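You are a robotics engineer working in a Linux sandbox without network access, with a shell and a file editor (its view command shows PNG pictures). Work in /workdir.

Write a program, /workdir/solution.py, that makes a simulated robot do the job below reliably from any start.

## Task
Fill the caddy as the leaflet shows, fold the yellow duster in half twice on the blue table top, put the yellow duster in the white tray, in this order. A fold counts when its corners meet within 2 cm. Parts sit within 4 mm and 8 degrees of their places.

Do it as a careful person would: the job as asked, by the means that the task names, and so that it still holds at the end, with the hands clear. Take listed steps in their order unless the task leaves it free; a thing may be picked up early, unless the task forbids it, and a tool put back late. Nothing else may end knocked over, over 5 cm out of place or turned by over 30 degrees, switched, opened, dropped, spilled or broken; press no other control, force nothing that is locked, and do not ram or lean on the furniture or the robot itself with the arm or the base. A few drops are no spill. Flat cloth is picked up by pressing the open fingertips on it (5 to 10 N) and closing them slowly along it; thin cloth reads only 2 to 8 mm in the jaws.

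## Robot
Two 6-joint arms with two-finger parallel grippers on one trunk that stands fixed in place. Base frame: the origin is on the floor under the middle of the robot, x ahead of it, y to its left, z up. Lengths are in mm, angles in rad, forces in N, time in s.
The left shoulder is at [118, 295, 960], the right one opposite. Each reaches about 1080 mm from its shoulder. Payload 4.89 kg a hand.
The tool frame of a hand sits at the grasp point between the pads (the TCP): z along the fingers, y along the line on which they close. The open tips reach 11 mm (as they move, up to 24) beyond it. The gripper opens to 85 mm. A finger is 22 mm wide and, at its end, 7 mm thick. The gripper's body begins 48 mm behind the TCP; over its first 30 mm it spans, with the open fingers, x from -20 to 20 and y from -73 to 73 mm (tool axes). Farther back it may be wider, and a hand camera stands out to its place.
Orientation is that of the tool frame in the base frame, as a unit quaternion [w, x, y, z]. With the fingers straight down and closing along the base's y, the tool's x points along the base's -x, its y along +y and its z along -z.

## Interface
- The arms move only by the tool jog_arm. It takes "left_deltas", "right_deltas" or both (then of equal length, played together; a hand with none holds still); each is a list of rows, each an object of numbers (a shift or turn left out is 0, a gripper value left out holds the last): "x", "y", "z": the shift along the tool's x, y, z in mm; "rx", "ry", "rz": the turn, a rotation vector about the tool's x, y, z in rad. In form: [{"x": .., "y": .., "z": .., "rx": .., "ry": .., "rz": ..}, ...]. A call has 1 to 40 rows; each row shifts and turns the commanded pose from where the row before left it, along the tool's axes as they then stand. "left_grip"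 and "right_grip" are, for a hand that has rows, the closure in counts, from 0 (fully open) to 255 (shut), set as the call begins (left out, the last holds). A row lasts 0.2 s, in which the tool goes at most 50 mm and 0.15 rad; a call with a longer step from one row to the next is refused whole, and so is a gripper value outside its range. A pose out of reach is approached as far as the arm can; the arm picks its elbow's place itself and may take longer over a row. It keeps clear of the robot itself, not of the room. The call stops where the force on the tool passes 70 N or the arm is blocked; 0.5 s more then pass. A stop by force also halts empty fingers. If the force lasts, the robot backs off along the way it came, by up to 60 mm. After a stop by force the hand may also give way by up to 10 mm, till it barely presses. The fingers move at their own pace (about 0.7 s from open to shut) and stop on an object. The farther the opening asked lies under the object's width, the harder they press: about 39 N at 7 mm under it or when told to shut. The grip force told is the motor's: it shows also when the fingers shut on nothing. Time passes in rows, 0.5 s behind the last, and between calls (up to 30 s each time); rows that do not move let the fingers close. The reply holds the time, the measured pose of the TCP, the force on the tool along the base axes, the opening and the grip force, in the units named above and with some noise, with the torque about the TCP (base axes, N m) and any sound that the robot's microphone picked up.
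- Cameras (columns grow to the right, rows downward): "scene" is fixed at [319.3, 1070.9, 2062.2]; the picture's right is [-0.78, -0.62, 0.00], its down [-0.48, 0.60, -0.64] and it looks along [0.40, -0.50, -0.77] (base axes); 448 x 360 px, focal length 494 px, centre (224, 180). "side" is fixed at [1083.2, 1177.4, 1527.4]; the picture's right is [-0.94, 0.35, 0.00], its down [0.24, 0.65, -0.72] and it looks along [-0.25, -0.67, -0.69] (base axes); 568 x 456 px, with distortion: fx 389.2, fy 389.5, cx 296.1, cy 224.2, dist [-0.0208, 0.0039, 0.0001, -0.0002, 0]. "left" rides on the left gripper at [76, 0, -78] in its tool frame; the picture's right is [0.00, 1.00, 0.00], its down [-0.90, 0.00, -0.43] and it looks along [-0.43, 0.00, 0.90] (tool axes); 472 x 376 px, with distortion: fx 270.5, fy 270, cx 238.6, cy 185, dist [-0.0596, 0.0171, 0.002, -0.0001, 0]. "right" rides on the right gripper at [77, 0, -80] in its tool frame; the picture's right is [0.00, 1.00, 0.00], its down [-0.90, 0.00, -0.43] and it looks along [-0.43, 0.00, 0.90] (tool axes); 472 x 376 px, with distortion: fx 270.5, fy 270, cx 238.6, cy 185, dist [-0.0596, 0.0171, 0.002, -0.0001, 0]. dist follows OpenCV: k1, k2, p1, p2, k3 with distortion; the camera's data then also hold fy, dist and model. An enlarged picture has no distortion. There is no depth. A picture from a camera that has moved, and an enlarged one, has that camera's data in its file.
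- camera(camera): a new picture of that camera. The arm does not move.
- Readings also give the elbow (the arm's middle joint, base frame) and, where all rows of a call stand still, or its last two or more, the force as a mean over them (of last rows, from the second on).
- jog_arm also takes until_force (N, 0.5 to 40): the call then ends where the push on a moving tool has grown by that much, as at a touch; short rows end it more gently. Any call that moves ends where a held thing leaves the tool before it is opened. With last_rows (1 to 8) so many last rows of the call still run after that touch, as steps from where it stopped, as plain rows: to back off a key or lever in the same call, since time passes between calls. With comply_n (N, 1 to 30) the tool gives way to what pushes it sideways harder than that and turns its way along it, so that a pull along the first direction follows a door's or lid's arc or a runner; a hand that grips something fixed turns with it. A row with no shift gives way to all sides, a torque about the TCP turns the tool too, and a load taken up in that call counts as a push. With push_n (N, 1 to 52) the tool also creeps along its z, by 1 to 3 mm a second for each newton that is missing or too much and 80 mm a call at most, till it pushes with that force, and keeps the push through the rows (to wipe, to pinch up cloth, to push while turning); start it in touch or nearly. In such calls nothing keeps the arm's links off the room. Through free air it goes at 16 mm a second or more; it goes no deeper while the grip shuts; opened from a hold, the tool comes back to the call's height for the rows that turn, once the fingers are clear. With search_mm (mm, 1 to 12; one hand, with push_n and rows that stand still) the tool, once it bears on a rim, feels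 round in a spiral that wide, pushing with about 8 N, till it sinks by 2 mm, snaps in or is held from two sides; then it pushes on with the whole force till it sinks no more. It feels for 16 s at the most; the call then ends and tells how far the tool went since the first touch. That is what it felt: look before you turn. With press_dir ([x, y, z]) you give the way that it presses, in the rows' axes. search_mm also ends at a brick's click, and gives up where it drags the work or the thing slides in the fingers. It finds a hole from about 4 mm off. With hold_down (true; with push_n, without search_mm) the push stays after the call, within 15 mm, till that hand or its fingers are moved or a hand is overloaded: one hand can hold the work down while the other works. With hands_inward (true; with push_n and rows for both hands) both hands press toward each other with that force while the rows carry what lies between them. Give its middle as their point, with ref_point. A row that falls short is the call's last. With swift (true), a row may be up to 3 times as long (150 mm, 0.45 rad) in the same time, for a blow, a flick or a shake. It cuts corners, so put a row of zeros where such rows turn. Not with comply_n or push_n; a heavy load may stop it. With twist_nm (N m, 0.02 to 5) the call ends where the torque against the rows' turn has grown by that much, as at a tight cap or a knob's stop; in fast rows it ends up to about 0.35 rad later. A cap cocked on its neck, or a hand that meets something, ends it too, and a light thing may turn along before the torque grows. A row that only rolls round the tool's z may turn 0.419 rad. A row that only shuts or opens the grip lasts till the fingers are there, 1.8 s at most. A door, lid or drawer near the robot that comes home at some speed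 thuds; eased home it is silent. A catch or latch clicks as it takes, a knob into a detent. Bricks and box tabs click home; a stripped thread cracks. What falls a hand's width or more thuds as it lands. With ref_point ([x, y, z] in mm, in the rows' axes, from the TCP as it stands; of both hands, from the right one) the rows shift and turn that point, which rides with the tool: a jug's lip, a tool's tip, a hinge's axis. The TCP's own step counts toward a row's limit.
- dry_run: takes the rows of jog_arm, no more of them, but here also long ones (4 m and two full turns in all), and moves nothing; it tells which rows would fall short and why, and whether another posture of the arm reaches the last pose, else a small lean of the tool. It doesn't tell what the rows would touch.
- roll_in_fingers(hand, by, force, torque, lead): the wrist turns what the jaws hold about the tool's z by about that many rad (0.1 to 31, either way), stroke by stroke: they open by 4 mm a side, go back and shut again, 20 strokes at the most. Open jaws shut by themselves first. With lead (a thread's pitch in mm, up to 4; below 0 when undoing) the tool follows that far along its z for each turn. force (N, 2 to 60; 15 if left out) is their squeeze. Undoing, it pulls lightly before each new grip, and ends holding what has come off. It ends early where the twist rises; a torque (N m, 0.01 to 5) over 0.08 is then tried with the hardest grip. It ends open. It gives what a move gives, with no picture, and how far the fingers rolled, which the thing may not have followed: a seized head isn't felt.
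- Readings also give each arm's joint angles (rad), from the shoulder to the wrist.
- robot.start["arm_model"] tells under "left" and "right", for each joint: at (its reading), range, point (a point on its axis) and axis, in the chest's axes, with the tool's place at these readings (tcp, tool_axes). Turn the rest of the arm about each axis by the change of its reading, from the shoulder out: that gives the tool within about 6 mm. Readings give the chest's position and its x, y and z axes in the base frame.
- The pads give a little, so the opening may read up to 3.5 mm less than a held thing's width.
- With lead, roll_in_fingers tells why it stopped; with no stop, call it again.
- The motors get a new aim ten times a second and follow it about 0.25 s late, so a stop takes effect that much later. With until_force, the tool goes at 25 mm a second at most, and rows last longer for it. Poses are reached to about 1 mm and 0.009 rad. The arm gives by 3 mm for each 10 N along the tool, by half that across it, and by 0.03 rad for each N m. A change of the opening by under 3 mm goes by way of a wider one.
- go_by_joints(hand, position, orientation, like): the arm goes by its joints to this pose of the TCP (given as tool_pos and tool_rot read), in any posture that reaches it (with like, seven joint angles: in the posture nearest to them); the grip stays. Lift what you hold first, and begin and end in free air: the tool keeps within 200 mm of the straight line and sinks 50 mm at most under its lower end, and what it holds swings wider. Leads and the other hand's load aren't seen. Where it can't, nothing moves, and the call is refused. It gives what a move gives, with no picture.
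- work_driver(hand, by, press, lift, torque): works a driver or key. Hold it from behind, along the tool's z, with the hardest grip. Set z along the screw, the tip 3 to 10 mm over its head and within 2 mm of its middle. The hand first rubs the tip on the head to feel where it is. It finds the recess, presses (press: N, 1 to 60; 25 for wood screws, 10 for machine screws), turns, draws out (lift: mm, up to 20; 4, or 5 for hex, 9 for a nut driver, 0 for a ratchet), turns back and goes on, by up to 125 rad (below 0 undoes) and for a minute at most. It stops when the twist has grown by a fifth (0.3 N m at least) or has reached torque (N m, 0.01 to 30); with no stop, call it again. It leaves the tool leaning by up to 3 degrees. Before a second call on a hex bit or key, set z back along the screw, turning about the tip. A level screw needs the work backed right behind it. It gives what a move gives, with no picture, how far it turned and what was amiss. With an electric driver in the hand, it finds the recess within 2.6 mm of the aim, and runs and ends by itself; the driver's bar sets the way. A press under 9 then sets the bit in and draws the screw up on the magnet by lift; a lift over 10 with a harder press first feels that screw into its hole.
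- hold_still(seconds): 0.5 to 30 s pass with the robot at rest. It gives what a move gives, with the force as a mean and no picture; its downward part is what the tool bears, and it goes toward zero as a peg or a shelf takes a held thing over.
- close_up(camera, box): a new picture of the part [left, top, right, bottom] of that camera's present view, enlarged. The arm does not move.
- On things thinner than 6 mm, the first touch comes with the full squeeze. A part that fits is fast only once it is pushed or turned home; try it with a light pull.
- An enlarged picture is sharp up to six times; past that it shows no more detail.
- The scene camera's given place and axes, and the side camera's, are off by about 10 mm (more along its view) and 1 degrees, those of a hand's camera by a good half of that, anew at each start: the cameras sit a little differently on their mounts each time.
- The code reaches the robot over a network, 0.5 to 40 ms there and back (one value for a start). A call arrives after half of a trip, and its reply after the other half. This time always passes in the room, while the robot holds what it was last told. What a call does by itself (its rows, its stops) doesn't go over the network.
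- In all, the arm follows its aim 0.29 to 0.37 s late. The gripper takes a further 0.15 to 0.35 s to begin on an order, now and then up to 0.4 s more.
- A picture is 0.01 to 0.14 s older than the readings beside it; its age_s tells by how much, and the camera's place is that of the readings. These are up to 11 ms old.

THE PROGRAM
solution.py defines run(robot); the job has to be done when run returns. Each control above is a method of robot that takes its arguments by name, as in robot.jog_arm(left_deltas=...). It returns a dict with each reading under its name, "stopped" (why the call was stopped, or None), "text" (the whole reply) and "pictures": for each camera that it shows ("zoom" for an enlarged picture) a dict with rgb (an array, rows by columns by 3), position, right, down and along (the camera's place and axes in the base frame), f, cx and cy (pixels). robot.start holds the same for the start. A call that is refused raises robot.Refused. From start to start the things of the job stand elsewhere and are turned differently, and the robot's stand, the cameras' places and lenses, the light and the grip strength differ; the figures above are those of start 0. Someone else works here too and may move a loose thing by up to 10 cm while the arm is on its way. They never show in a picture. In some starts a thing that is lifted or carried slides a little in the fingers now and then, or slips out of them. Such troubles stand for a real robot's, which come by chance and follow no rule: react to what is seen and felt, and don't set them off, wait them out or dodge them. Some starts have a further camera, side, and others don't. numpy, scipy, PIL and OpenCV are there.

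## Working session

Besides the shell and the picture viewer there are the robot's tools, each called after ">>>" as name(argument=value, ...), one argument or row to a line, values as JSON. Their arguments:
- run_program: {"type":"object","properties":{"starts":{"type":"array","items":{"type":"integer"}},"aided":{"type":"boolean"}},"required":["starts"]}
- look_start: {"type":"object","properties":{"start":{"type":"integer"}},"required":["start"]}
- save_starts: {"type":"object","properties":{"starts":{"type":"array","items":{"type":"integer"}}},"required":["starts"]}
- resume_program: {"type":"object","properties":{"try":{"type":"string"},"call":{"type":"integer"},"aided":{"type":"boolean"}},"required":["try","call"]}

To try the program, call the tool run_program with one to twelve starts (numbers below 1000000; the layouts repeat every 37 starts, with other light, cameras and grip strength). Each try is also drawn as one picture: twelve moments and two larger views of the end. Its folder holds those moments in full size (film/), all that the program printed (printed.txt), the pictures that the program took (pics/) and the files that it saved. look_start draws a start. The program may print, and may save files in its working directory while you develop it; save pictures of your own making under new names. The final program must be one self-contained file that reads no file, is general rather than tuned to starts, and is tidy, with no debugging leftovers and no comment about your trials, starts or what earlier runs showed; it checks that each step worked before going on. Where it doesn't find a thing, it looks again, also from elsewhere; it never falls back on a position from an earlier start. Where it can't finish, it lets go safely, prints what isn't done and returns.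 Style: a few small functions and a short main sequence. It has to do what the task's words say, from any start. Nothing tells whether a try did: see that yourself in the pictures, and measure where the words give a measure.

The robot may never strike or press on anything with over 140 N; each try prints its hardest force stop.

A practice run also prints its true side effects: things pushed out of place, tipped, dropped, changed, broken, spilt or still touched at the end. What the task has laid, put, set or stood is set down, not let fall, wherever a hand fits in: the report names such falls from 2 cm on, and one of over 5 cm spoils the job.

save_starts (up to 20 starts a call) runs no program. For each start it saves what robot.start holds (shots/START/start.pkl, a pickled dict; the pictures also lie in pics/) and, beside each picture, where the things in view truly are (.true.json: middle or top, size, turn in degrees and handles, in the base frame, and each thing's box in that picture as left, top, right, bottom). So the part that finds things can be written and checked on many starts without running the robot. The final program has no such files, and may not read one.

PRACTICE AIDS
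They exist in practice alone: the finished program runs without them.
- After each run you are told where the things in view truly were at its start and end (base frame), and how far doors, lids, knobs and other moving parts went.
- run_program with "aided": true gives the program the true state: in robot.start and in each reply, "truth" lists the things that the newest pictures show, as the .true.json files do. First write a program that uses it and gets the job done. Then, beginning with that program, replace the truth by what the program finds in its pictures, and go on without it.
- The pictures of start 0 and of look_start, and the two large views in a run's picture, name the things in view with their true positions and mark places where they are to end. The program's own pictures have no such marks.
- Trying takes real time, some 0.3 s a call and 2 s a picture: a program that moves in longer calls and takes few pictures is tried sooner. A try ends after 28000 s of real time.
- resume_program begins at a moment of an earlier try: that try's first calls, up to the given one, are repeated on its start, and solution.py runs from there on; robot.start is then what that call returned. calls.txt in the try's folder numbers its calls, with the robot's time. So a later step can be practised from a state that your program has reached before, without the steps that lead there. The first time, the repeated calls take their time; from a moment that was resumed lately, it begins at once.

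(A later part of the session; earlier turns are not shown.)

```bash
cd /workdir; cat src/30_view.py src/50_room.py; grep -n "mount_error" src/*.py; cat dev.py lab0.py | head -120
```

```text
# ---------------------------------------------------------------- pictures

CAMERA_AT = np.array([76.5, 0, -79])
CLEAR_SIGHT = unit([-0.23, 0, 1])


TABLE_TINT = np.array([0.81, 1, 1.21])

# Ranges of hue in degrees, of saturation and of brightness
COLOURS = {
    "table": (195, 228, 0.17, 0.5, 35, 999), "wood": (27, 52, 0.25, 0.7, 70, 999), "yellow": (33, 64, 0.66, 1, 45, 999),
    "blue": (208, 245, 0.5, 1, 25, 999), "red": (-12, 12, 0.55, 1, 45, 999), "black": (-60, 300, 0, 1, 0, 52),
    "white": (-60, 300, 0, 0.2, 85, 999), "pink": (-55, -4, 0.28, 1, 40, 999), "orange": (6, 27, 0.5, 1, 40, 999),
    "brass": (26, 110, 0.12, 1, 15, 999), "bristle": (8, 65, 0.45, 1, 15, 999), "brown": (0, 34, 0.2, 1, 0, 999),
}


class View:
    """A picture without distortion, with the pose of its camera."""

    def __init__(self, picture, arm=None, in_the_way=()):
        rgb, self.f, self.centre = picture["rgb"], picture["f"], np.array([picture["cx"], picture["cy"]])
        if "dist" in picture:
            lens = lambda fy: np.array([[self.f, 0, self.centre[0]], [0, fy, self.centre[1]], [0, 0, 1]])
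            rgb = cv2.undistort(rgb, lens(picture["fy"]), np.array(picture["dist"], float), None, lens(self.f))
        self.rgb, self.size, self.arm = rgb.astype(np.float32), np.array(rgb.shape[1::-1]), arm
        self.told = frame(np.array(picture["position"]), np.array(picture["right"]), np.array(picture["along"]))
        self.clear, self.balance = np.ones(rgb.shape[:2], np.float32), None
        for ball in in_the_way:
            if local(self.camera, ball)[2] > 0:
                self.clear[self.outline(ball[None], 100 / self.pixel_size(ball))] = 0
        if arm:
            for finger in finger_points(arm.opening):
                for piece in (finger[:, 2] > -28, (finger[:, 2] < -20) & (finger[:, 2] > -45)):
                    self.clear[self.outline(carry(arm.pose, finger[piece]), self.f / 40)] = 0
        self.sort_colours()

    def sort_colours(self):
        """Take out the colour cast, as the blue table shows it, and mark the pixels of each colour."""
        rgb = cv2.GaussianBlur(self.rgb, (0, 0), 0.7)
        owner = self.arm or self
        if owner.balance is None:
            tints = rgb[(rgb[..., 1] > 60) & (self.clear > 0)]
            tints = tints[np.argsort(tints[:, 2] / (tints[:, 0] + 1))][int(0.92 * len(tints)):]
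            owner.balance = TABLE_TINT / np.median(tints / tints[:, 1:2], axis=0)
        hsv = cv2.cvtColor(rgb * owner.balance.astype(np.float32), cv2.COLOR_RGB2HSV)
        hsv[..., 0] = (hsv[..., 0] + 60) % 360 - 60
        self.shows = {name: cv2.inRange(hsv, np.float32(r[::2]), np.float32(r[1::2])) > 0 for name, r in COLOURS.items()}

    @property
    def camera(self):
        return self.told @ self.arm.mount_error if self.arm else self.told

    def project(self, points):
        lens = np.array([[self.f, 0, self.centre[0], 0], [0, self.f, self.centre[1], 0], [0, 0, 1, 0]])
        matrix = np.float32(lens @ np.linalg.inv(self.camera))
        p = matrix[:, :3] @ np.float32(points).reshape(-1, 3).T + matrix[:, 3:]
        return (p[:2] / np.maximum(p[2], 1e-3)).T.reshape(np.shape(points)[:-1] + (2,))

    def on_plane(self, pixels, height):
        """Where the pixels' rays meet the level plane at this height."""
        rays = np.insert((pixels - self.centre) / self.f, 2, 1, axis=-1) @ self.camera[:3, :3].T
        return at(self.camera) + rays * (height - at(self.camera)[2]) / rays[..., 2:]

    def pixel_size(self, point):
        return norm(point - at(self.camera)) / self.f

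    def outline(self, points, margin=0):
        """The pixels within the points' convex outline, grown by a margin in pixels."""
        mask = np.zeros(self.rgb.shape[:2], np.uint8)
        hull = cv2.convexHull(np.clip(self.project(points), -9999, 9999).round().astype(np.int32))
        cv2.fillConvexPoly(mask, hull, 1)
        return cv2.distanceTransform(1 - mask, cv2.DIST_L2, 3) <= margin

    def without(self, solids):
        """The same picture, with the outlines of these solids left out."""
        view = copy.copy(self)
        for corners in solids:
            view.clear = view.clear * ~self.outline(corners, 1)
        return view


def sample(image, pixels):
    """The image's values at fractional pixels; zero outside of it."""
    flat = np.clip(pixels, -9, 9999).reshape(-1, 2).astype(np.float32)
    padded = np.resize(flat, (len(flat) // 1024 + 1, 1024, 2))
    values = cv2.remap(np.asarray(image, np.float32), padded, None, cv2.INTER_LINEAR)
    return values.reshape((-1,) + image.shape[2:])[:len(flat)].reshape(pixels.shape[:-1] + image.shape[2:])


def snap(arm, target=None, width=None):
    """A picture from the hand camera; with a target, enlarged to about this width round it."""
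    arm.readings.update(arm.robot.hold_still(seconds=0.5))
    if target is None:
        return View(arm.robot.camera(camera=arm.name)["pictures"][arm.name], arm)
    lens = arm.lens
    camera = arm.pose @ arm.camera_in_tool @ arm.mount_error
    p, size = local(camera, target), np.array(lens["rgb"].shape[1::-1])
    middle = np.array([lens["cx"], lens["cy"]]) + lens["f"] * p[:2] / p[2]
    half = size * np.clip(lens["f"] * width / p[2] / size[1], 1 / 6, 1) / 2
    middle = np.clip(middle, half, size - half)
    box = np.clip(np.r_[middle - half, middle + half], 0, np.r_[size, size])
    return View(arm.robot.close_up(camera=arm.name, box=box.tolist())["pictures"]["zoom"], arm)


def sight_pose(eye, target, yaw):
    """The tool pose that has the camera at eye and the target clear of the fingers in its picture."""
    upright = frame(np.zeros(3), -heading(np.float64(yaw)), -Z)
    now, wanted = upright[:3, :3] @ CLEAR_SIGHT, unit(target - eye)
    swing = unit(np.cross(now, wanted)) * np.arccos(np.clip(now @ wanted, -1, 1))
    return pose(eye, swing) @ upright @ pose(-CAMERA_AT)


# ---------------------------------------------------------------- the table and the big things on it

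TABLE_HEIGHT = 740
TABLE_HALF, BOARD_HALF, TRAY_HALF = np.array([310, 600]), np.array([150, 110]), np.array([110, 110])
BOARD_HEIGHT, TRAY_HEIGHT = 9, 22


class Chart:
    """Square cells on a level rectangle round a pose."""

    def __init__(self, T, half, cell):
        self.pose, self.cell, self.count = T, cell, np.ceil(np.divide(half, cell)).astype(int)
        self.shape = tuple(2 * self.count + 1)
        self.own = grid(*(cell * np.arange(-n, n + 1) for n in self.count), [0]).reshape(self.shape + (3,))
        self.points = carry(T, self.own)

    def read(self, image, points):
        return sample(image, (local(self.pose, points)[..., :2] / self.cell + self.count)[..., ::-1])

    def share(self, views, image_of):
        """For each cell, the mean of the views' images there, and the number of views that see it."""
        total = seen = 0
        for view in views:
            pixels = view.project(self.points)
            total, seen = total + sample(image_of(view) * view.clear, pixels), seen + sample(view.clear, pixels)
        return total / np.maximum(seen, 0.01), seen

    def best_match(self, evidence, pattern, radius, yaws):
        """The pose at which a pattern, a function of points in its own frame, agrees best with the evidence."""
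        patch = Chart(np.eye(4), (radius, radius), self.cell).own
        found = []
        for yaw in yaws:
            kernel = pattern(local(pose(turn=yaw * Z), patch)).astype(np.float32)
            match = cv2.filter2D(np.float32(evidence), -1, kernel / np.abs(kernel).sum(), borderType=cv2.BORDER_CONSTANT)
            found.append((match.max(), yaw, np.unravel_index(match.argmax(), match.shape)))
        quality, yaw, cell = max(found)
        return self.pose @ pose(self.own[cell], yaw * Z), quality


def outside(points, half):
    """How far points lie outside of a rectangle round the origin; negative inside."""
    return np.max(np.abs(points[..., :2]) - half, axis=-1)


def find_rectangle(views, colour, half, chart):
    """The pose of a rectangle of this colour on the chart, and how well it matches."""
    def pattern(points):
        distance = outside(points, half) / chart.cell
        return np.interp(distance, (-0.5, 0.5, 4, 5), (1, -0.5, -0.5, 0))

    share, _ = chart.share(views, lambda view: view.shows[colour])
    return chart.best_match(share, pattern, norm(half) + 5 * chart.cell, np.radians(np.arange(-90, 90, 2)))


def locate(views, colour, half, chart):
    """The pose of a level rectangle of this colour, fitted to its edges."""
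    T, match = find_rectangle(views, colour, half, chart)
    if match < 0.2:
        raise Trouble(f"no {colour} rectangle was found")
    outline = Shape((0, *half, colour), (0.01, *half, colour))
    return fit_edges(outline, facing_away(T), views, (20, 20, 12, 6, 3), (9, 9, 0, 0, 0, 0.03))[0]


def facing_away(T):
    """The same level rectangle, with its x axis pointing away from the robot."""
    return T if axis(T, 0) @ at(T) > 0 else T @ pose(turn=np.pi * Z)


def blobs(mask):
    """The mask's connected pieces, largest first."""
    labels, _ = ndimage.label(mask)
    return (labels == k + 1 for k in np.argsort(-np.bincount(labels.ravel())[1:]))


def box(T, half, depth):
    """The corners of a box whose top is centred on T."""
    return carry(T, grid([-half[0], half[0]], [-half[1], half[1]], [0, -depth]))


def depth_in(mask):
    """For each cell of the mask, the distance in cells to the nearest cell outside of it."""
    return cv2.distanceTransform(np.uint8(mask), cv2.DIST_L2, 5)


def wide_pieces(mask, radius):
    """What is wider than twice the radius in the mask, with its corners."""
    core = depth_in(mask) > radius
    return ndimage.binary_propagation(core, mask=mask & (depth_in(~core) < 3 * radius))


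def duster_pixels(view):
    yellow = ndimage.binary_fill_holes(view.shows["yellow"] & (view.clear > 0))
    return wide_pieces(yellow, 22 / view.pixel_size(view.on_plane(view.centre, TABLE_HEIGHT)))


def find_caddy(view, table):
    """The pose of the caddy's top, told by its dark holes, and how well they match."""
    rims = cKDTree(CADDY.points)

    def pattern(points):
        distance, k = rims.query(points)
        return np.clip(dot(points - CADDY.points[k], CADDY.outward[k]) / 2, -1, 1) * (distance < 7)

    chart = Chart(shifted(table, (BOARD_HEIGHT + CADDY.height) * Z), TABLE_HALF, 2)
    red, _ = chart.share([view], lambda view: view.rgb[..., 0])
    warm, _ = chart.share([view], lambda view: view.shows["wood"] | view.shows["orange"])
    contrast = (red - ndimage.gaussian_filter(red, 6)) * (ndimage.uniform_filter(warm, 9) > 0.6)
    return chart.best_match(contrast, pattern, 110, np.radians(np.arange(-180, 180, 4)))


class Room:
    """Where the table and the big things on it are."""

    def __init__(self, table):
        self.table, self.chart, self.fine = table, Chart(table, TABLE_HALF + 100, 4), Chart(table, TABLE_HALF + 100, 1.2)
        self.board = self.caddy = self.tray = self.bay = None
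        self.clutter = self.duster = np.zeros(self.chart.shape, bool)
        self.shifts = 0

    def on(self, points, *things):
        """Whether the points lie over one of these things."""
        halves = {"table": TABLE_HALF, "board": BOARD_HALF, "caddy": CADDY.half, "tray": TRAY_HALF}
        return np.any([outside(local(getattr(self, name), points), halves[name]) < 0 for name in things], axis=0)

    def ground(self, points):
        """The height of the table, the board or the caddy under the points."""
        heights = np.full(points.shape[:-1], at(self.table)[2])
        for name in ("board", "caddy"):
            heights[self.on(points, name)] = at(getattr(self, name))[2]
        return heights

    def map_duster(self, views):
        share, seen = self.chart.share(views, duster_pixels)
        self.duster = np.where(seen > 0.5, share > 0.6, self.duster) & self.on(self.chart.points, "table")

    def map_clutter(self, views):
        """Mark all else that hides the table top; the wall behind counts too."""
        points = self.chart.points
        hidden = self.chart.share(views, lambda view: view.shows["table"])[0] < 0.3
        hidden &= self.on(points, "table") | (self.chart.own[..., 0] > 0)
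        known = ndimage.binary_dilation(self.on(points, "board", "tray") | self.duster, iterations=4)
        self.clutter = wide_pieces(hidden & ~known, 35 / self.chart.cell)

    def weigh(self, view):
        """Note for each colour how much each pixel speaks for a part of that colour."""
        seen = view.on_plane(grid(*map(np.arange, view.size)).reshape(*view.size, 2).swapaxes(0, 1), at(self.table)[2])
        caddy = view.outline(box(self.caddy, CADDY.half, CADDY.height), 2)
        wood = view.shows["wood"] & (caddy | view.outline(box(self.board, BOARD_HALF, BOARD_HEIGHT), 2))
        free = (view.clear > 0) & ~(caddy & view.shows["brown"])
        bare = free & (outside(local(self.table, seen), TABLE_HALF) < -10)
        bare &= self.chart.read(self.clutter | self.duster, seen) == 0
        bare &= ~view.outline(box(self.tray, TRAY_HALF, TRAY_HEIGHT), 3)
        bare &= ~ndimage.binary_dilation(duster_pixels(view), iterations=2)
        bare &= np.abs(outside(local(self.board, seen), BOARD_HALF + 4)) > 6 * view.shows["black"] - 1
        against = np.where(view.shows["table"], -1, np.where(wood, -0.5, -0.2)) * bare
        view.evidence = {colour: np.float32(np.where(shows & ~wood, free if colour in ("pink", "blue") else bare, against))
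                         for colour, shows in view.shows.items()}
src/20_arm.py:41:        self.mount_error, self.balance, self.bumps = np.eye(4), None, []
src/30_view.py:52:        return self.told @ self.arm.mount_error if self.arm else self.told
src/30_view.py:97:    camera = arm.pose @ arm.camera_in_tool @ arm.mount_error
src/40_shapes.py:104:            views[0].arm.mount_error = views[0].arm.mount_error @ pose(step[6:9], step[9:])
src/99_main.py:12:    arms[0].mount_error = np.eye(4)


# ======== development harness (not part of the final program)
import pickle, time, traceback, builtins, functools
_run = run
np.set_printoptions(suppress=True, precision=1, linewidth=200)
def _offline(r): return type(r).__name__ == 'Replay'
class _Rec:
    def __init__(s, robot):
        s.robot, s.Refused, s.start, s.calls, s.truth, s.t = robot, robot.Refused, robot.start, [], {}, 0
        s.f = open('rec.pkl', 'wb') if not _offline(robot) else None
        s.keep('start', {}, robot.start)
    def keep(s, name, k, r):
        s.calls.append(name); s.t = r.get('time_s', s.t)
        for t in r.get('truth') or []:
            o = s.truth.get(t['name']); c = lambda t: np.array(t.get('centre', t.get('top')), float)
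            if o and norm(c(t) - c(o)) > 4 and t['name'] != _HELD[0] and _L and 'duster' not in t['name']: log('  moved', t['name'], c(t) - c(o), t.get('tilt'))
            s.truth[t['name']] = t
        if r.get('stopped') and 'as much as was asked' not in r['stopped'] and _L: log('  stop:', r['stopped'][:110])
        if s.f:
            r = dict(r, text=r.get('text', '')[:300] if r.get('stopped') or k.get('search_mm') else ''); r['truth'] = [{q: t.get(q) for q in ('name', 'centre', 'top', 'yaw', 'tilt', 'own_corners', 'lies_open', 'top_z') if q in t} for t in r.get('truth') or []]; k = {q: (len(v) if q.endswith('deltas') else v) for q, v in k.items()}; r['pictures'] = {n: dict(p, rgb=None) for n, p in (r.get('pictures') or {}).items()}
            pickle.dump((name, k, r), s.f); s.f.flush()
    def __getattr__(s, name):
        def call(**k):
            try: r = getattr(s.robot, name)(**k)
            except s.Refused as e:
                s.keep(name, k, {'refused': str(e)}); raise
            s.keep(name, k, r); return r
        return call
_R = None; _L = None; _HELD = [None]
def log(*a):
    _L.write('%5.0f #%d ' % (_R.t, len(_R.calls) - 1) + ' '.join(('%.2f' % x) if isinstance(x, float) else str(x) for x in a) + '\n'); _L.flush()
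_TROUBLES = [0]
class _Enough(BaseException): pass
def print(*a):
    log('!!', *a); _TROUBLES[0] += 1
    if _TROUBLES[0] >= _MOST and not _offline(_R.robot): raise _Enough()
_MOST = 4
def _err(part, T=None):
    T = part.pose if T is None else T; t = _R.truth.get(part.name)
    if T is None or not t: return '-'
    c = carry(T, [[0, 0, part.shape.height / 2]])[0]; tilt = np.degrees(np.arccos(np.clip(T[2, 2], -1, 1)))
    return '%s/%.0f(%d)' % (c - t['centre'] if norm(c - t['centre']) > 1.8 else 'ok', tilt, t['tilt'])
def _after(name, f):
    g = globals()[name]
    @functools.wraps(g)
    def h(*a, **k):
        r = g(*a, **k); f(r, *a, **k); return r
    globals()[name] = h
_after('explore', lambda r, arm, t: log('room', at(r.table), np.degrees(bearing(axis(r.table, 0))), 'caddy', at(r.caddy) - _R.truth.get('track care caddy', {}).get('centre', 0), 'mount', at(arm.mount_error)))
_after('survey', lambda r, *a, **k: log('survey', *[p.name.replace('wheel ', '')[:4] + ':' + _err(p) for p in PARTS if not p.placed and (p.pose is None or not _R.truth.get(p.name) or norm(middle_of(p) - _R.truth[p.name]['centre']) > 4)]))
_after('inspect', lambda r, arm, room, p: log('inspect', p.name, len(r), _err(p)))
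_after('plan_transfer', lambda r, *a: (not r or r.cost > 4) and log('plan', *([r.cost, 'tilts', int(np.degrees(np.arccos(min(1, -(r.start @ r.hold)[2, 2])))), int(np.degrees(np.arccos(min(1, -(r.goal @ r.hold)[2, 2])))), 'open', r.pick_opening, r.place_opening] if r else [None])))
_after('pick', lambda r, arm, room, p, *a: _HELD.__setitem__(0, p.name))
_c = [None]
def _tc(r, room, views, *a):
    if not r and len(views) > 2 or (_c[0] is not None and room.caddy is not _c[0]): log('caddy', r, len(views), at(room.caddy) - _R.truth.get('track care caddy', {}).get('centre', 0))
    _c[0] = room.caddy
_after('track_caddy', _tc)
_after('lower', lambda r, arm, t: at(arm.pose)[2] - at(t)[2] > 3 and log('lowered', at(arm.pose)[2] - at(t)[2]))
_after('seen_hold', lambda r, arm, p, hold: (r is not hold or not _err(p, arm.pose @ np.linalg.inv(r)).startswith('ok')) and log('hold', step_between(r, hold) * [1, 1, 1, 57, 57, 57] if r is not hold else 'kept', 'true', _err(p, arm.pose @ np.linalg.inv(r))))
_after('seen_seated', lambda r, arm, room, p: log('seated', r, _err(p)))
_after('put_aside', lambda r, arm, room, p, *a: log('aside', p.name, r))
def run(robot):
    global _R, _L
    _L = open('log.txt' if not _offline(robot) else '/tmp/replay_log.txt', 'w'); _R = _Rec(robot)
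    try: _run(_R)
    except _Enough: pass
    except Exception:
        log(traceback.format_exc()[-900:])
        if _offline(robot): raise
    log('end, cpu', time.process_time()); _L.close(); _R.f and _R.f.close()

# ======== cloth logging
import os, sys, json, glob
def ticket(name=''):
    for k in range(99):
        try: os.mkdir('/tmp/queue/%s%d' % (name, k)); return k
        except FileExistsError: pass
G = SimpleNamespace(room=None, arms=None, rounds=0, most=7)
def true_corners(): return np.array((_R.truth.get('yellow duster') or {}).get('own_corners') or np.zeros((4, 3)), float)
def tf(p, n=3): return str(local(G.room.table, np.asarray(p)[..., :3])[..., :n].round().astype(int).tolist()).replace(' ', '').replace('],[', ' ').replace('[[', '[').replace(']]', ']')
def state():
    C = true_corners()
    if not C.any(): return ''
    d = np.sort(norm(C[:, None] - C)[np.triu_indices(4, 1)])
    return tf(C) + (' SPREAD %d' % d[-1] if d[-1] < 90 else ' GAPS %d %d' % tuple(d[:2]) if d[1] < 70 else '')
def tip(arm): return carry(arm.pose, [finger_tip(arm.opening) * Z])[0]
def peek(arms, width=70):
    for arm in arms:
        lens = arm.lens; p = local(arm.pose @ arm.camera_in_tool, tip(arm)); size = np.array(lens['rgb'].shape[1::-1])
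        m = np.array([lens['cx'], lens['cy']]) + lens['f'] * p[:2] / p[2]; half = size * min(0.999, lens["f"] * width / p[2] / size[1]) / 2
        m = np.clip(m, half, size - half); _R.close_up(camera=arm.name, box=np.r_[m - half, m + half].tolist())
_lies = Duster.lies_folded
def _seen(d, arms, room, *a):
    G.room, G.arms = room, arms
    log('SEE %.2f' % d.share, d.size.round(), d.sides.round().astype(int), 'cuts', d.cuts.round().astype(int), 'rag %d' % d.ragged, 'TRI' * bool(d.legs()), *['F%d' % t for t in range(3) if _lies(d, t)], state(), norm(true_corners() - np.roll(true_corners(), 1, 0)).round().astype(int) if d.share > 0.58 else '')
    G.rounds += 1
    if G.rounds >= G.most: raise _Enough()
def _easy(r, sky, ch):
    p, w = r
    if G.room: log(' way', sys._getframe(2).f_code.co_name, ''.join(a.name[0] for a in p), tf(w[0], 2), tf(w[-1], 2), 'lean', [[int(np.degrees(np.arccos(min(1, -q[k][2, 2])))) for k in (0, -1)] for q in p.values()])
if 'OFFLINE' not in os.environ:
    _after('see_duster', _seen); _after('easiest', _easy)
    _after('pinch', lambda r, paths, *a, **k: (log(' w', *['%.1f/%d' % (a.opening, a.readings[a.name + '_gripper_force']) for a in paths])))
    _after('can_move', lambda r, p: r or log(' dry run says no'))
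    _after('draw_out', lambda r, paths, k: log(' span %d' % norm(np.subtract(*map(tip, paths)))))
    _after('find_tray', lambda r, arm, room, sky: log(' tray', tf(at(room.tray)), 'corners in it', local(room.tray, true_corners())[:, :2].round().astype(int).tolist()))
def true_parts():
    for part in PARTS:
        t = _R.truth.get(part.name); h = part.shape.height
        part.pose = t and pose(t['centre'], np.radians(t['yaw'] + 90) * Z) @ pose(turn=(t['tilt'] > 45) * np.pi / 2 * X) @ pose(-h / 2 * Z)
def clear_parts(arm, room):
    spots = [room.table @ pose((-260 + 55 * (k % 5), 440 + 60 * (k // 5), 0) if arm.side > 0 else (170 + 60 * (k // 5), -250 - 60 * (k % 5), 0)) for k in range(7)]
    for part in sorted([p for p in PARTS if p.pose is not None], key=lambda p: -middle_of(p)[2]):
        if local(room.table, middle_of(part))[1] > 205: continue
        c = middle_of(part); low = part.pose[2, 2] < 0.7
        hold = frame(c * [1, 1, 0] + (760 + 4 if low else c[2] + part.shape.height / 2 - 2) * Z, axis(part.pose, 2) if low else axis(part.pose, 0), -Z)
        if abs(arm.roll(hold)) > 1.6: hold = hold @ pose(turn=np.pi * Z)
        sky = Skyline(room, PARTS); travel(arm, sky, shifted(hold, 70 * Z), opening=68, speed=240); arm.go(hold); arm.grip(0); part.pose = None
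```

```bash
cd /workdir; cat src/85_hands.py src/87_lanes.py; ls /tmp/*.py; cat tools/ed.py
```

```text
# ---------------------------------------------------------------- hands on cloth
# A step of a hand is x, y, z of its fingertips, the bearing along which it closes, and how far its palm tips that way.
# A way is a list of steps for one or two hands, of which the first is on the cloth.

LEANS = np.radians(np.arange(-60, 61, 7.5))
BALL_RADII = np.r_[50, 55, 50, 50, np.full(14, 55), 105, 85]


def wrapped(angle):
    return (angle + np.pi) % (2 * np.pi) - np.pi


def steps_at(points, bearings, tilts=0):
    return np.c_[points, bearings + np.zeros(len(points)), tilts + np.zeros(len(points))]


def grips(room, points, directions):
    """Steps with the fingertips on whatever lies under the points, closing along these directions."""
    return steps_at(np.c_[points[:, :2], room.ground(points) * room.on(points, "table")], bearing(directions))


def pair(middle, angle, span):
    """The places of two hands that stand this far apart along a line."""
    return middle + np.outer((span / 2, -span / 2), heading(np.float64(angle)))


def hand_options(arm, sky, step, flip, pinching):
    """The best poses of the hand for a step, and their costs. To pinch, it may only lean along the fingertips."""
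    lean, tilt = (grid(LEANS[3:-3], [step[4]]) if pinching else grid(LEANS, [step[4], *LEANS])).T[..., None]
    out, ridge = heading(step[3]), heading(step[3] + np.pi / 2)
    fingers = np.sin(lean) * ridge - np.cos(lean) * (np.sin(tilt) * out + np.cos(tilt) * Z)
    lift = 11 * np.abs(np.sin(lean)) + np.maximum(sky.base + 3 + 16 * np.abs(np.sin(tilt)) - step[2], 0) * (not pinching)
    poses = frame(step[:3] + lift * Z, flip * ridge, fingers) @ pose(-finger_tip(0) * Z)
    costs = (lean ** 2 + (tilt - step[4]) ** 2)[:, 0]
    best = np.flatnonzero(arm.reaches(poses) & (fingers[:, 2] < -0.4))
    best = best[np.argsort(costs[best])][:80]
    best = best[sky.hand_gap(arm, poses[best], 40 if pinching else 15, 3) > -12]
    return poses[best], costs[best]


def arm_balls(arm, poses):
    """Centres of balls that fill the hand, the wrist, the forearm and the upper arm."""
    links = arm.links(poses)
    aside = -135 * arm.side * arm.wrist(at(poses), axis(poses, 2))[0]
    upper = np.stack([links[:, -1] + aside, (links[:, -1] + arm.shoulder) / 2 + aside], axis=1)
    return np.concatenate([carry(poses, [(0, 0, -45), (0, 0, -105), (55, 0, -100), (0, 0, -170)]), links, upper], axis=1)


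def stance(arms, sky, steps, flips, pinching):
    """Poses for a step of one or both hands that lean little and keep the arms apart; None if there are none."""
    options = [hand_options(arm, sky, step, flip, pinching) for arm, step, flip in zip(arms, steps, flips)]
    if not all(len(costs) for _, costs in options):
        return None
    if len(arms) == 1:
        return [options[0][0][0]]
    (first, first_costs), (second, second_costs) = options
    distances = norm(arm_balls(arms[0], first)[:, None, :, None] - arm_balls(arms[1], second)[:, None])
    gaps = np.min(distances - BALL_RADII - BALL_RADII[:, None], axis=(2, 3))
    costs = first_costs[:, None] + second_costs + (np.maximum(55 - gaps, 0) / 45) ** 2
    i, j = np.unravel_index(costs.argmin(), costs.shape)
    return [first[i], second[j]] if gaps[i, j] > 20 else None


def hand_paths(arms, sky, way):
    """Each hand's poses along the way; None if one of its steps cannot be taken."""
    way, poses = np.array(way), {}
    upright = frame(way[..., :3], heading(way[..., 3] + np.pi / 2), -Z)
    rolls = [np.unwrap(arm.roll(upright[:, k])) for k, arm in enumerate(arms)]
    flips = [np.sign(np.cos((roll.max() + roll.min()) / 2)) for roll in rolls]
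    for k in np.roll(range(len(way)), 1):
        poses[k] = stance(arms, sky, way[k], flips, k == 0)
        if poses[k] is None:
            return None
    return dict(zip(arms, np.swapaxes([poses[k] for k in range(len(way))], 0, 1)))


def strain(arm, points):
    """Grows with the lean that the hand needs to get to the points; infinite where it plainly cannot."""
    distance = norm((points - arm.shoulder)[..., :2])
    return np.where(distance < 1070, (np.maximum(distance - 880, 0) / 100) ** 2, np.inf)


def effort(arms, way):
    """How far the hands must stretch on this way, and how much the arms cross."""
    points = np.array(way)[..., :3]
    crossing = unit(points[:, 0] - points[:, -1]) @ unit(arms[-1].shoulder - arms[0].shoulder)
    return sum(strain(arm, points[:, k]).max() for k, arm in enumerate(arms)) + 8 * max(crossing.max() - 0.2, 0)


def approach(arm, T):
    return [arm.within_reach(shifted(T, 170 * Z)), shifted(T, HOVER * Z)]


def easiest(sky, choices):
    """Of choices of a cost, arms and a way: the hands' paths for the best way that they can go, and that way."""
    costs = np.array([cost + effort(arms, way) for cost, arms, way in choices])
    for k in np.argsort(costs)[:min(60, np.isfinite(costs).sum())]:
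        _, arms, way = choices[k]
        paths = hand_paths(arms, sky, way)
        if paths and can_move({arm: [*approach(arm, path[0]), *path] for arm, path in paths.items()}):
            return paths, np.array(way)
    raise OutOfReach("the hands cannot get to the duster")


def follow(paths, first, last=None, **options):
    return move({arm: path[first:last] for arm, path in paths.items()}, **options)


def still(arms, count=1):
    return {arm: [np.zeros(6)] * count for arm in arms}


def rise(arms, by, **options):
    move({arm: [shifted(arm.pose, by * Z)] for arm in arms}, speed=60, **options)


def touch_down(paths, opening, evenly=False):
    """Put the fingertips on the cloth where their paths begin; if asked, tip each hand till both of them bear alike."""
    move({arm: [*approach(arm, path[0]), shifted(path[0], 28 * Z)] for arm, path in paths.items()}, speed=220, opening=opening)
    move({arm: [shifted(path[0], 28 * Z)] for arm, path in paths.items()})
    unloaded = {arm: arm.torque for arm in paths}
    for arm, path in paths.items():
        arm.go(shifted(path[0], -12 * Z), speed=25, until_force=4)
    rows = still(paths, 4)
    for _ in range(3 * evenly):
        jog(rows, push_n=8)
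        ridges = {arm: np.cross(axis(arm.pose, 1), Z) for arm in paths}
        torques = {arm: (arm.torque - unloaded[arm]) @ ridge for arm, ridge in ridges.items()}
        if max(map(abs, torques.values())) < 0.08:
            break
        for arm in paths:
            rows[arm] = [np.r_[0, 0, 0, 0.04 * torques[arm] * ridges[arm] @ arm.pose[:3, :3]], *rows[arm][1:]]


def pinch(paths, opening, thickness, evenly=False, gently=False):
    """Press the open fingertips on the cloth, push it to under the next step, close them along it, and check on a
    short lift how much they hold. A gentle pinch only gathers a ridge under pressure, and shuts on it without."""
    touch_down(paths, opening, evenly)
    slack = {arm: (at(path[1]) - at(path[0])) * (1, 1, 0) for arm, path in paths.items()}
    if max(map(norm, slack.values())) > 8:
        jog({arm: [np.zeros(6)] * 3 + [np.r_[by @ arm.pose[:3, :3] / 3, 0, 0, 0]] * 3 for arm, by in slack.items()}, push_n=5)
    jog(still(paths, 6), opening=20 * gently, push_n=7)
    if gently:
        rise(paths, 3.5)
        jog(still(paths), opening=0)
    rise(paths, 12, opening=0)
    held = np.sort([arm.opening for arm in paths])
    if not np.all((thickness[0] < held) & (held < thickness[1])):
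        rise(paths, -6)
        let_loose(paths, opening)
        raise Trouble(f"the fingers took {held} mm of the duster")


def draw_out(paths, k):
    """Part the two hands as their step k says, but only till the cloth is taut; they then keep that span."""
    if follow(paths, k, k + 1, speed=20, until_force=2.5):
        first, second = paths
        short = norm(at(paths[first][k]) - at(paths[second][k])) - norm(at(first.pose) - at(second.pose))
        inward = (short / 2 + 12) * unit(at(paths[second]) - at(paths[first]))
        paths[first], paths[second] = shifted(paths[first], inward), shifted(paths[second], -inward)
    follow(paths, k, k + 1)
    if not all(map(holds_cloth, paths)):
        raise Trouble("the duster slipped out of the fingers")


def holds_cloth(arm):
    return 0.6 < arm.opening < 15 and arm.readings[arm.name + "_gripper_force"] > 2


def let_loose(arms, opening, backward=False):
    """Open the hands and take them off the cloth: straight up or, from under a layer, first backward."""
    jog(still(arms), opening=opening)
    away = {arm: shifted(arm.pose, -45 * (axis(arm.pose, 2) if backward else -Z)) for arm in arms}
    move({arm: [arm.within_reach(T)] for arm, T in away.items()}, speed=60)
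    lift_clear(arms)


def lift_clear(arms):
    move({arm: [arm.within_reach(shifted(arm.pose, 60 * Z + 15 * level(arm.shoulder - at(arm.pose))))] for arm in arms}, speed=150)


# ---------------------------------------------------------------- where to lay cloth
# A lane is a pose on the table along whose x axis the hands draw the cloth that trails behind them.
# A profile lists for each step the x and z in the lane, and how far the palms tip forward.

DUSTER = 328
FROM_A_CORNER = [(-220, 460, 0), (-90, 395, 0), (45, 295, 0), (165, 155, 0), (222, 10, 0)]
OVER_THE_RIM = [(-95, 72, -0.4), (-35, 62, -0.75), (22, 46, -0.75), (44, 26, -0.25), (56, 12, 0.1)]
ONTO_A_HEAP = [(130, 400, 0), (130, 150, 0), (110, 45, 0)]
FROM_THE_DIAGONAL = [(-290, 255, 0), (-290, 235, 0), (-220, 190, 0), (-108, 100, 0), (0, 10, 0)]


def as_a_fold(end):
    """The profile that lets the doubled duster hang free in front of the table, and draws it over the edge."""
    return [(-55, DUSTER / 2 + 25, 0), (-55, 50, 0), (10, 36, 0.2), (end, 11, 0.4)]


def as_a_sheet(end):
    """The profile that draws the open duster over the table's edge, and then strokes its held edge forward."""
    stroke = 20 if end > 180 else 5
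    return [(x, z, 0) for x, z in ((-55, DUSTER + 5), (-55, 50), (10, 40), (end - 50, 33), (end, 8),
                                   (end + stroke, 5), (end + 2 * stroke, 36))]


def find_bay(room):
    """The lane from the table's front edge, near the board, in which the open duster finds room."""
    points = room.chart.points
    bad = 2 * room.on(points, "board") + 3 * room.on(points, "tray") + 4 * ~room.on(points, "table")
    bad = ndimage.gaussian_filter(bad + 10.0 * (room.on(points, "caddy") | room.clutter), 3)
    patch = grid(np.linspace(30, DUSTER + 20, 12), np.linspace(-1, 1, 61) * (DUSTER / 2 + 10), [0])
    poses = room.table @ pose(grid([-TABLE_HALF[0]], np.arange(-400, 400, 4), [0]))
    costs = room.chart.read(bad, carry(poses, patch)).mean(axis=1) + norm(at(poses) - at(room.board)) / 2000
    return poses[costs.argmin()]


def diagonal(room, side):
    """The lane through the middle of the bay that heads for its far corner on this side."""
    return room.bay @ pose((DUSTER / 2 + 22) * X, side * np.pi / 4 * Z)


def stops_of(lane, profile):
    return carry(lane, np.insert(np.array(profile)[:, :2], 1, 0, axis=1))


def trailing(start, lane):
    """The two ways on which one hand lifts the cloth by a corner, turns that corner ahead and lays it out behind."""
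    stops, turn = stops_of(lane, FROM_A_CORNER), wrapped(bearing(axis(lane, 1)) - start[0, 3])
    lift = [start, np.c_[start[:, :2], stops[0, 2] - 100, start[:, 3:]]]
    return [lift + [steps_at(stop[None], start[:, 3] + by) for stop in stops] for by in (turn, turn - 2 * np.pi * np.sign(turn))]


def towing(start, lane):
    """The way on which one hand tows the flat square by its front edge, like a trailer, round to the tray and over its rim."""
    first, last = start[0, :3] - 85 * heading(start[0, 3]), carry(lane, [(-200, 0, 0)])[0]
    bend = 0.4 * norm(last - first)
    curve = BPoly(np.array([first, first + bend * heading(start[0, 3]), last - bend * axis(lane, 0), last])[:, None], [0, 1])
    t = np.linspace(0, 1, 9)
    ahead = level(curve(t, 1))
    bearings = start[0, 3] + np.unwrap(wrapped(bearing(ahead) - start[0, 3]))
    round_the_bend = steps_at(curve(t) + 75 * ahead + np.outer(np.minimum(30 + 55 * t, 72), Z), bearings, -0.3 * t)
    over_the_rim = steps_at(stops_of(lane, OVER_THE_RIM), bearings[-1], np.array(OVER_THE_RIM)[:, 2])
    return np.r_[start, start + (0, 0, 25, 0, 0), round_the_bend[1:], over_the_rim][:, None]


def laying(start, span, lane, side, profile):
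    """The way on which two hands lift the cloth, part to this span, turn square to the lane and follow the profile."""
    middle, line = start[:, :3].mean(axis=0), bearing(start[0, :3] - start[1, :3])
    stops, turn = stops_of(lane, profile), wrapped(bearing(side * axis(lane, 1)) - line)
    top, closing = np.r_[middle[:2], stops[0, 2]], start[:, 3]
    way = [start + (0, 0, z, 0, 0) for z in (0, 60, top[2] - middle[2])]
    way += [steps_at(pair(top + t * (stops[0] - top), line + t * turn, span), closing + t * turn) for t in (0, 0.5)]
    forward = heading(closing + turn) @ axis(lane, 0)
    return np.array(way + [steps_at(pair(stop, line + turn, span), closing + turn, tilt * forward)
                           for stop, (_, _, tilt) in zip(stops, profile)])
/tmp/85_old.py
/tmp/90_old.py
/tmp/a.py
/tmp/an.py
/tmp/b.py
/tmp/c.py
/tmp/cal.py
/tmp/cal2.py
/tmp/close.py
/tmp/cmd.py
/tmp/col.py
/tmp/crn.py
/tmp/d.py
/tmp/dev_short.py
/tmp/dims.py
/tmp/e.py
/tmp/e1.py
/tmp/e2.py
/tmp/edge.py
/tmp/f.py
/tmp/find.py
/tmp/g.py
/tmp/g71.py
/tmp/h.py
/tmp/h1.py
/tmp/hold2.py
/tmp/holds.py
/tmp/l.py
/tmp/m.py
/tmp/p1.py
/tmp/plan.py
/tmp/probe.py
/tmp/seat.py
/tmp/surv.py
/tmp/t.py
/tmp/t10.py
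/tmp/t11.py
/tmp/t12.py
/tmp/t2.py
/tmp/t3.py
/tmp/t4.py
/tmp/t5.py
/tmp/t9.py
/tmp/tab.py
/tmp/trk.py
def sub(f,a,b,n=1):
    f='/workdir/'+f; s=open(f).read(); assert a in s,(f,a); open(f,'w').write(s.replace(a,b) if n==0 else s.replace(a,b,n))
def between(f,a,b,new):
    f='/workdir/'+f; s=open(f).read(); i=s.index(a); j=s.index(b,i+1) if b else len(s); open(f,'w').write(s[:i]+new+s[j:])
```

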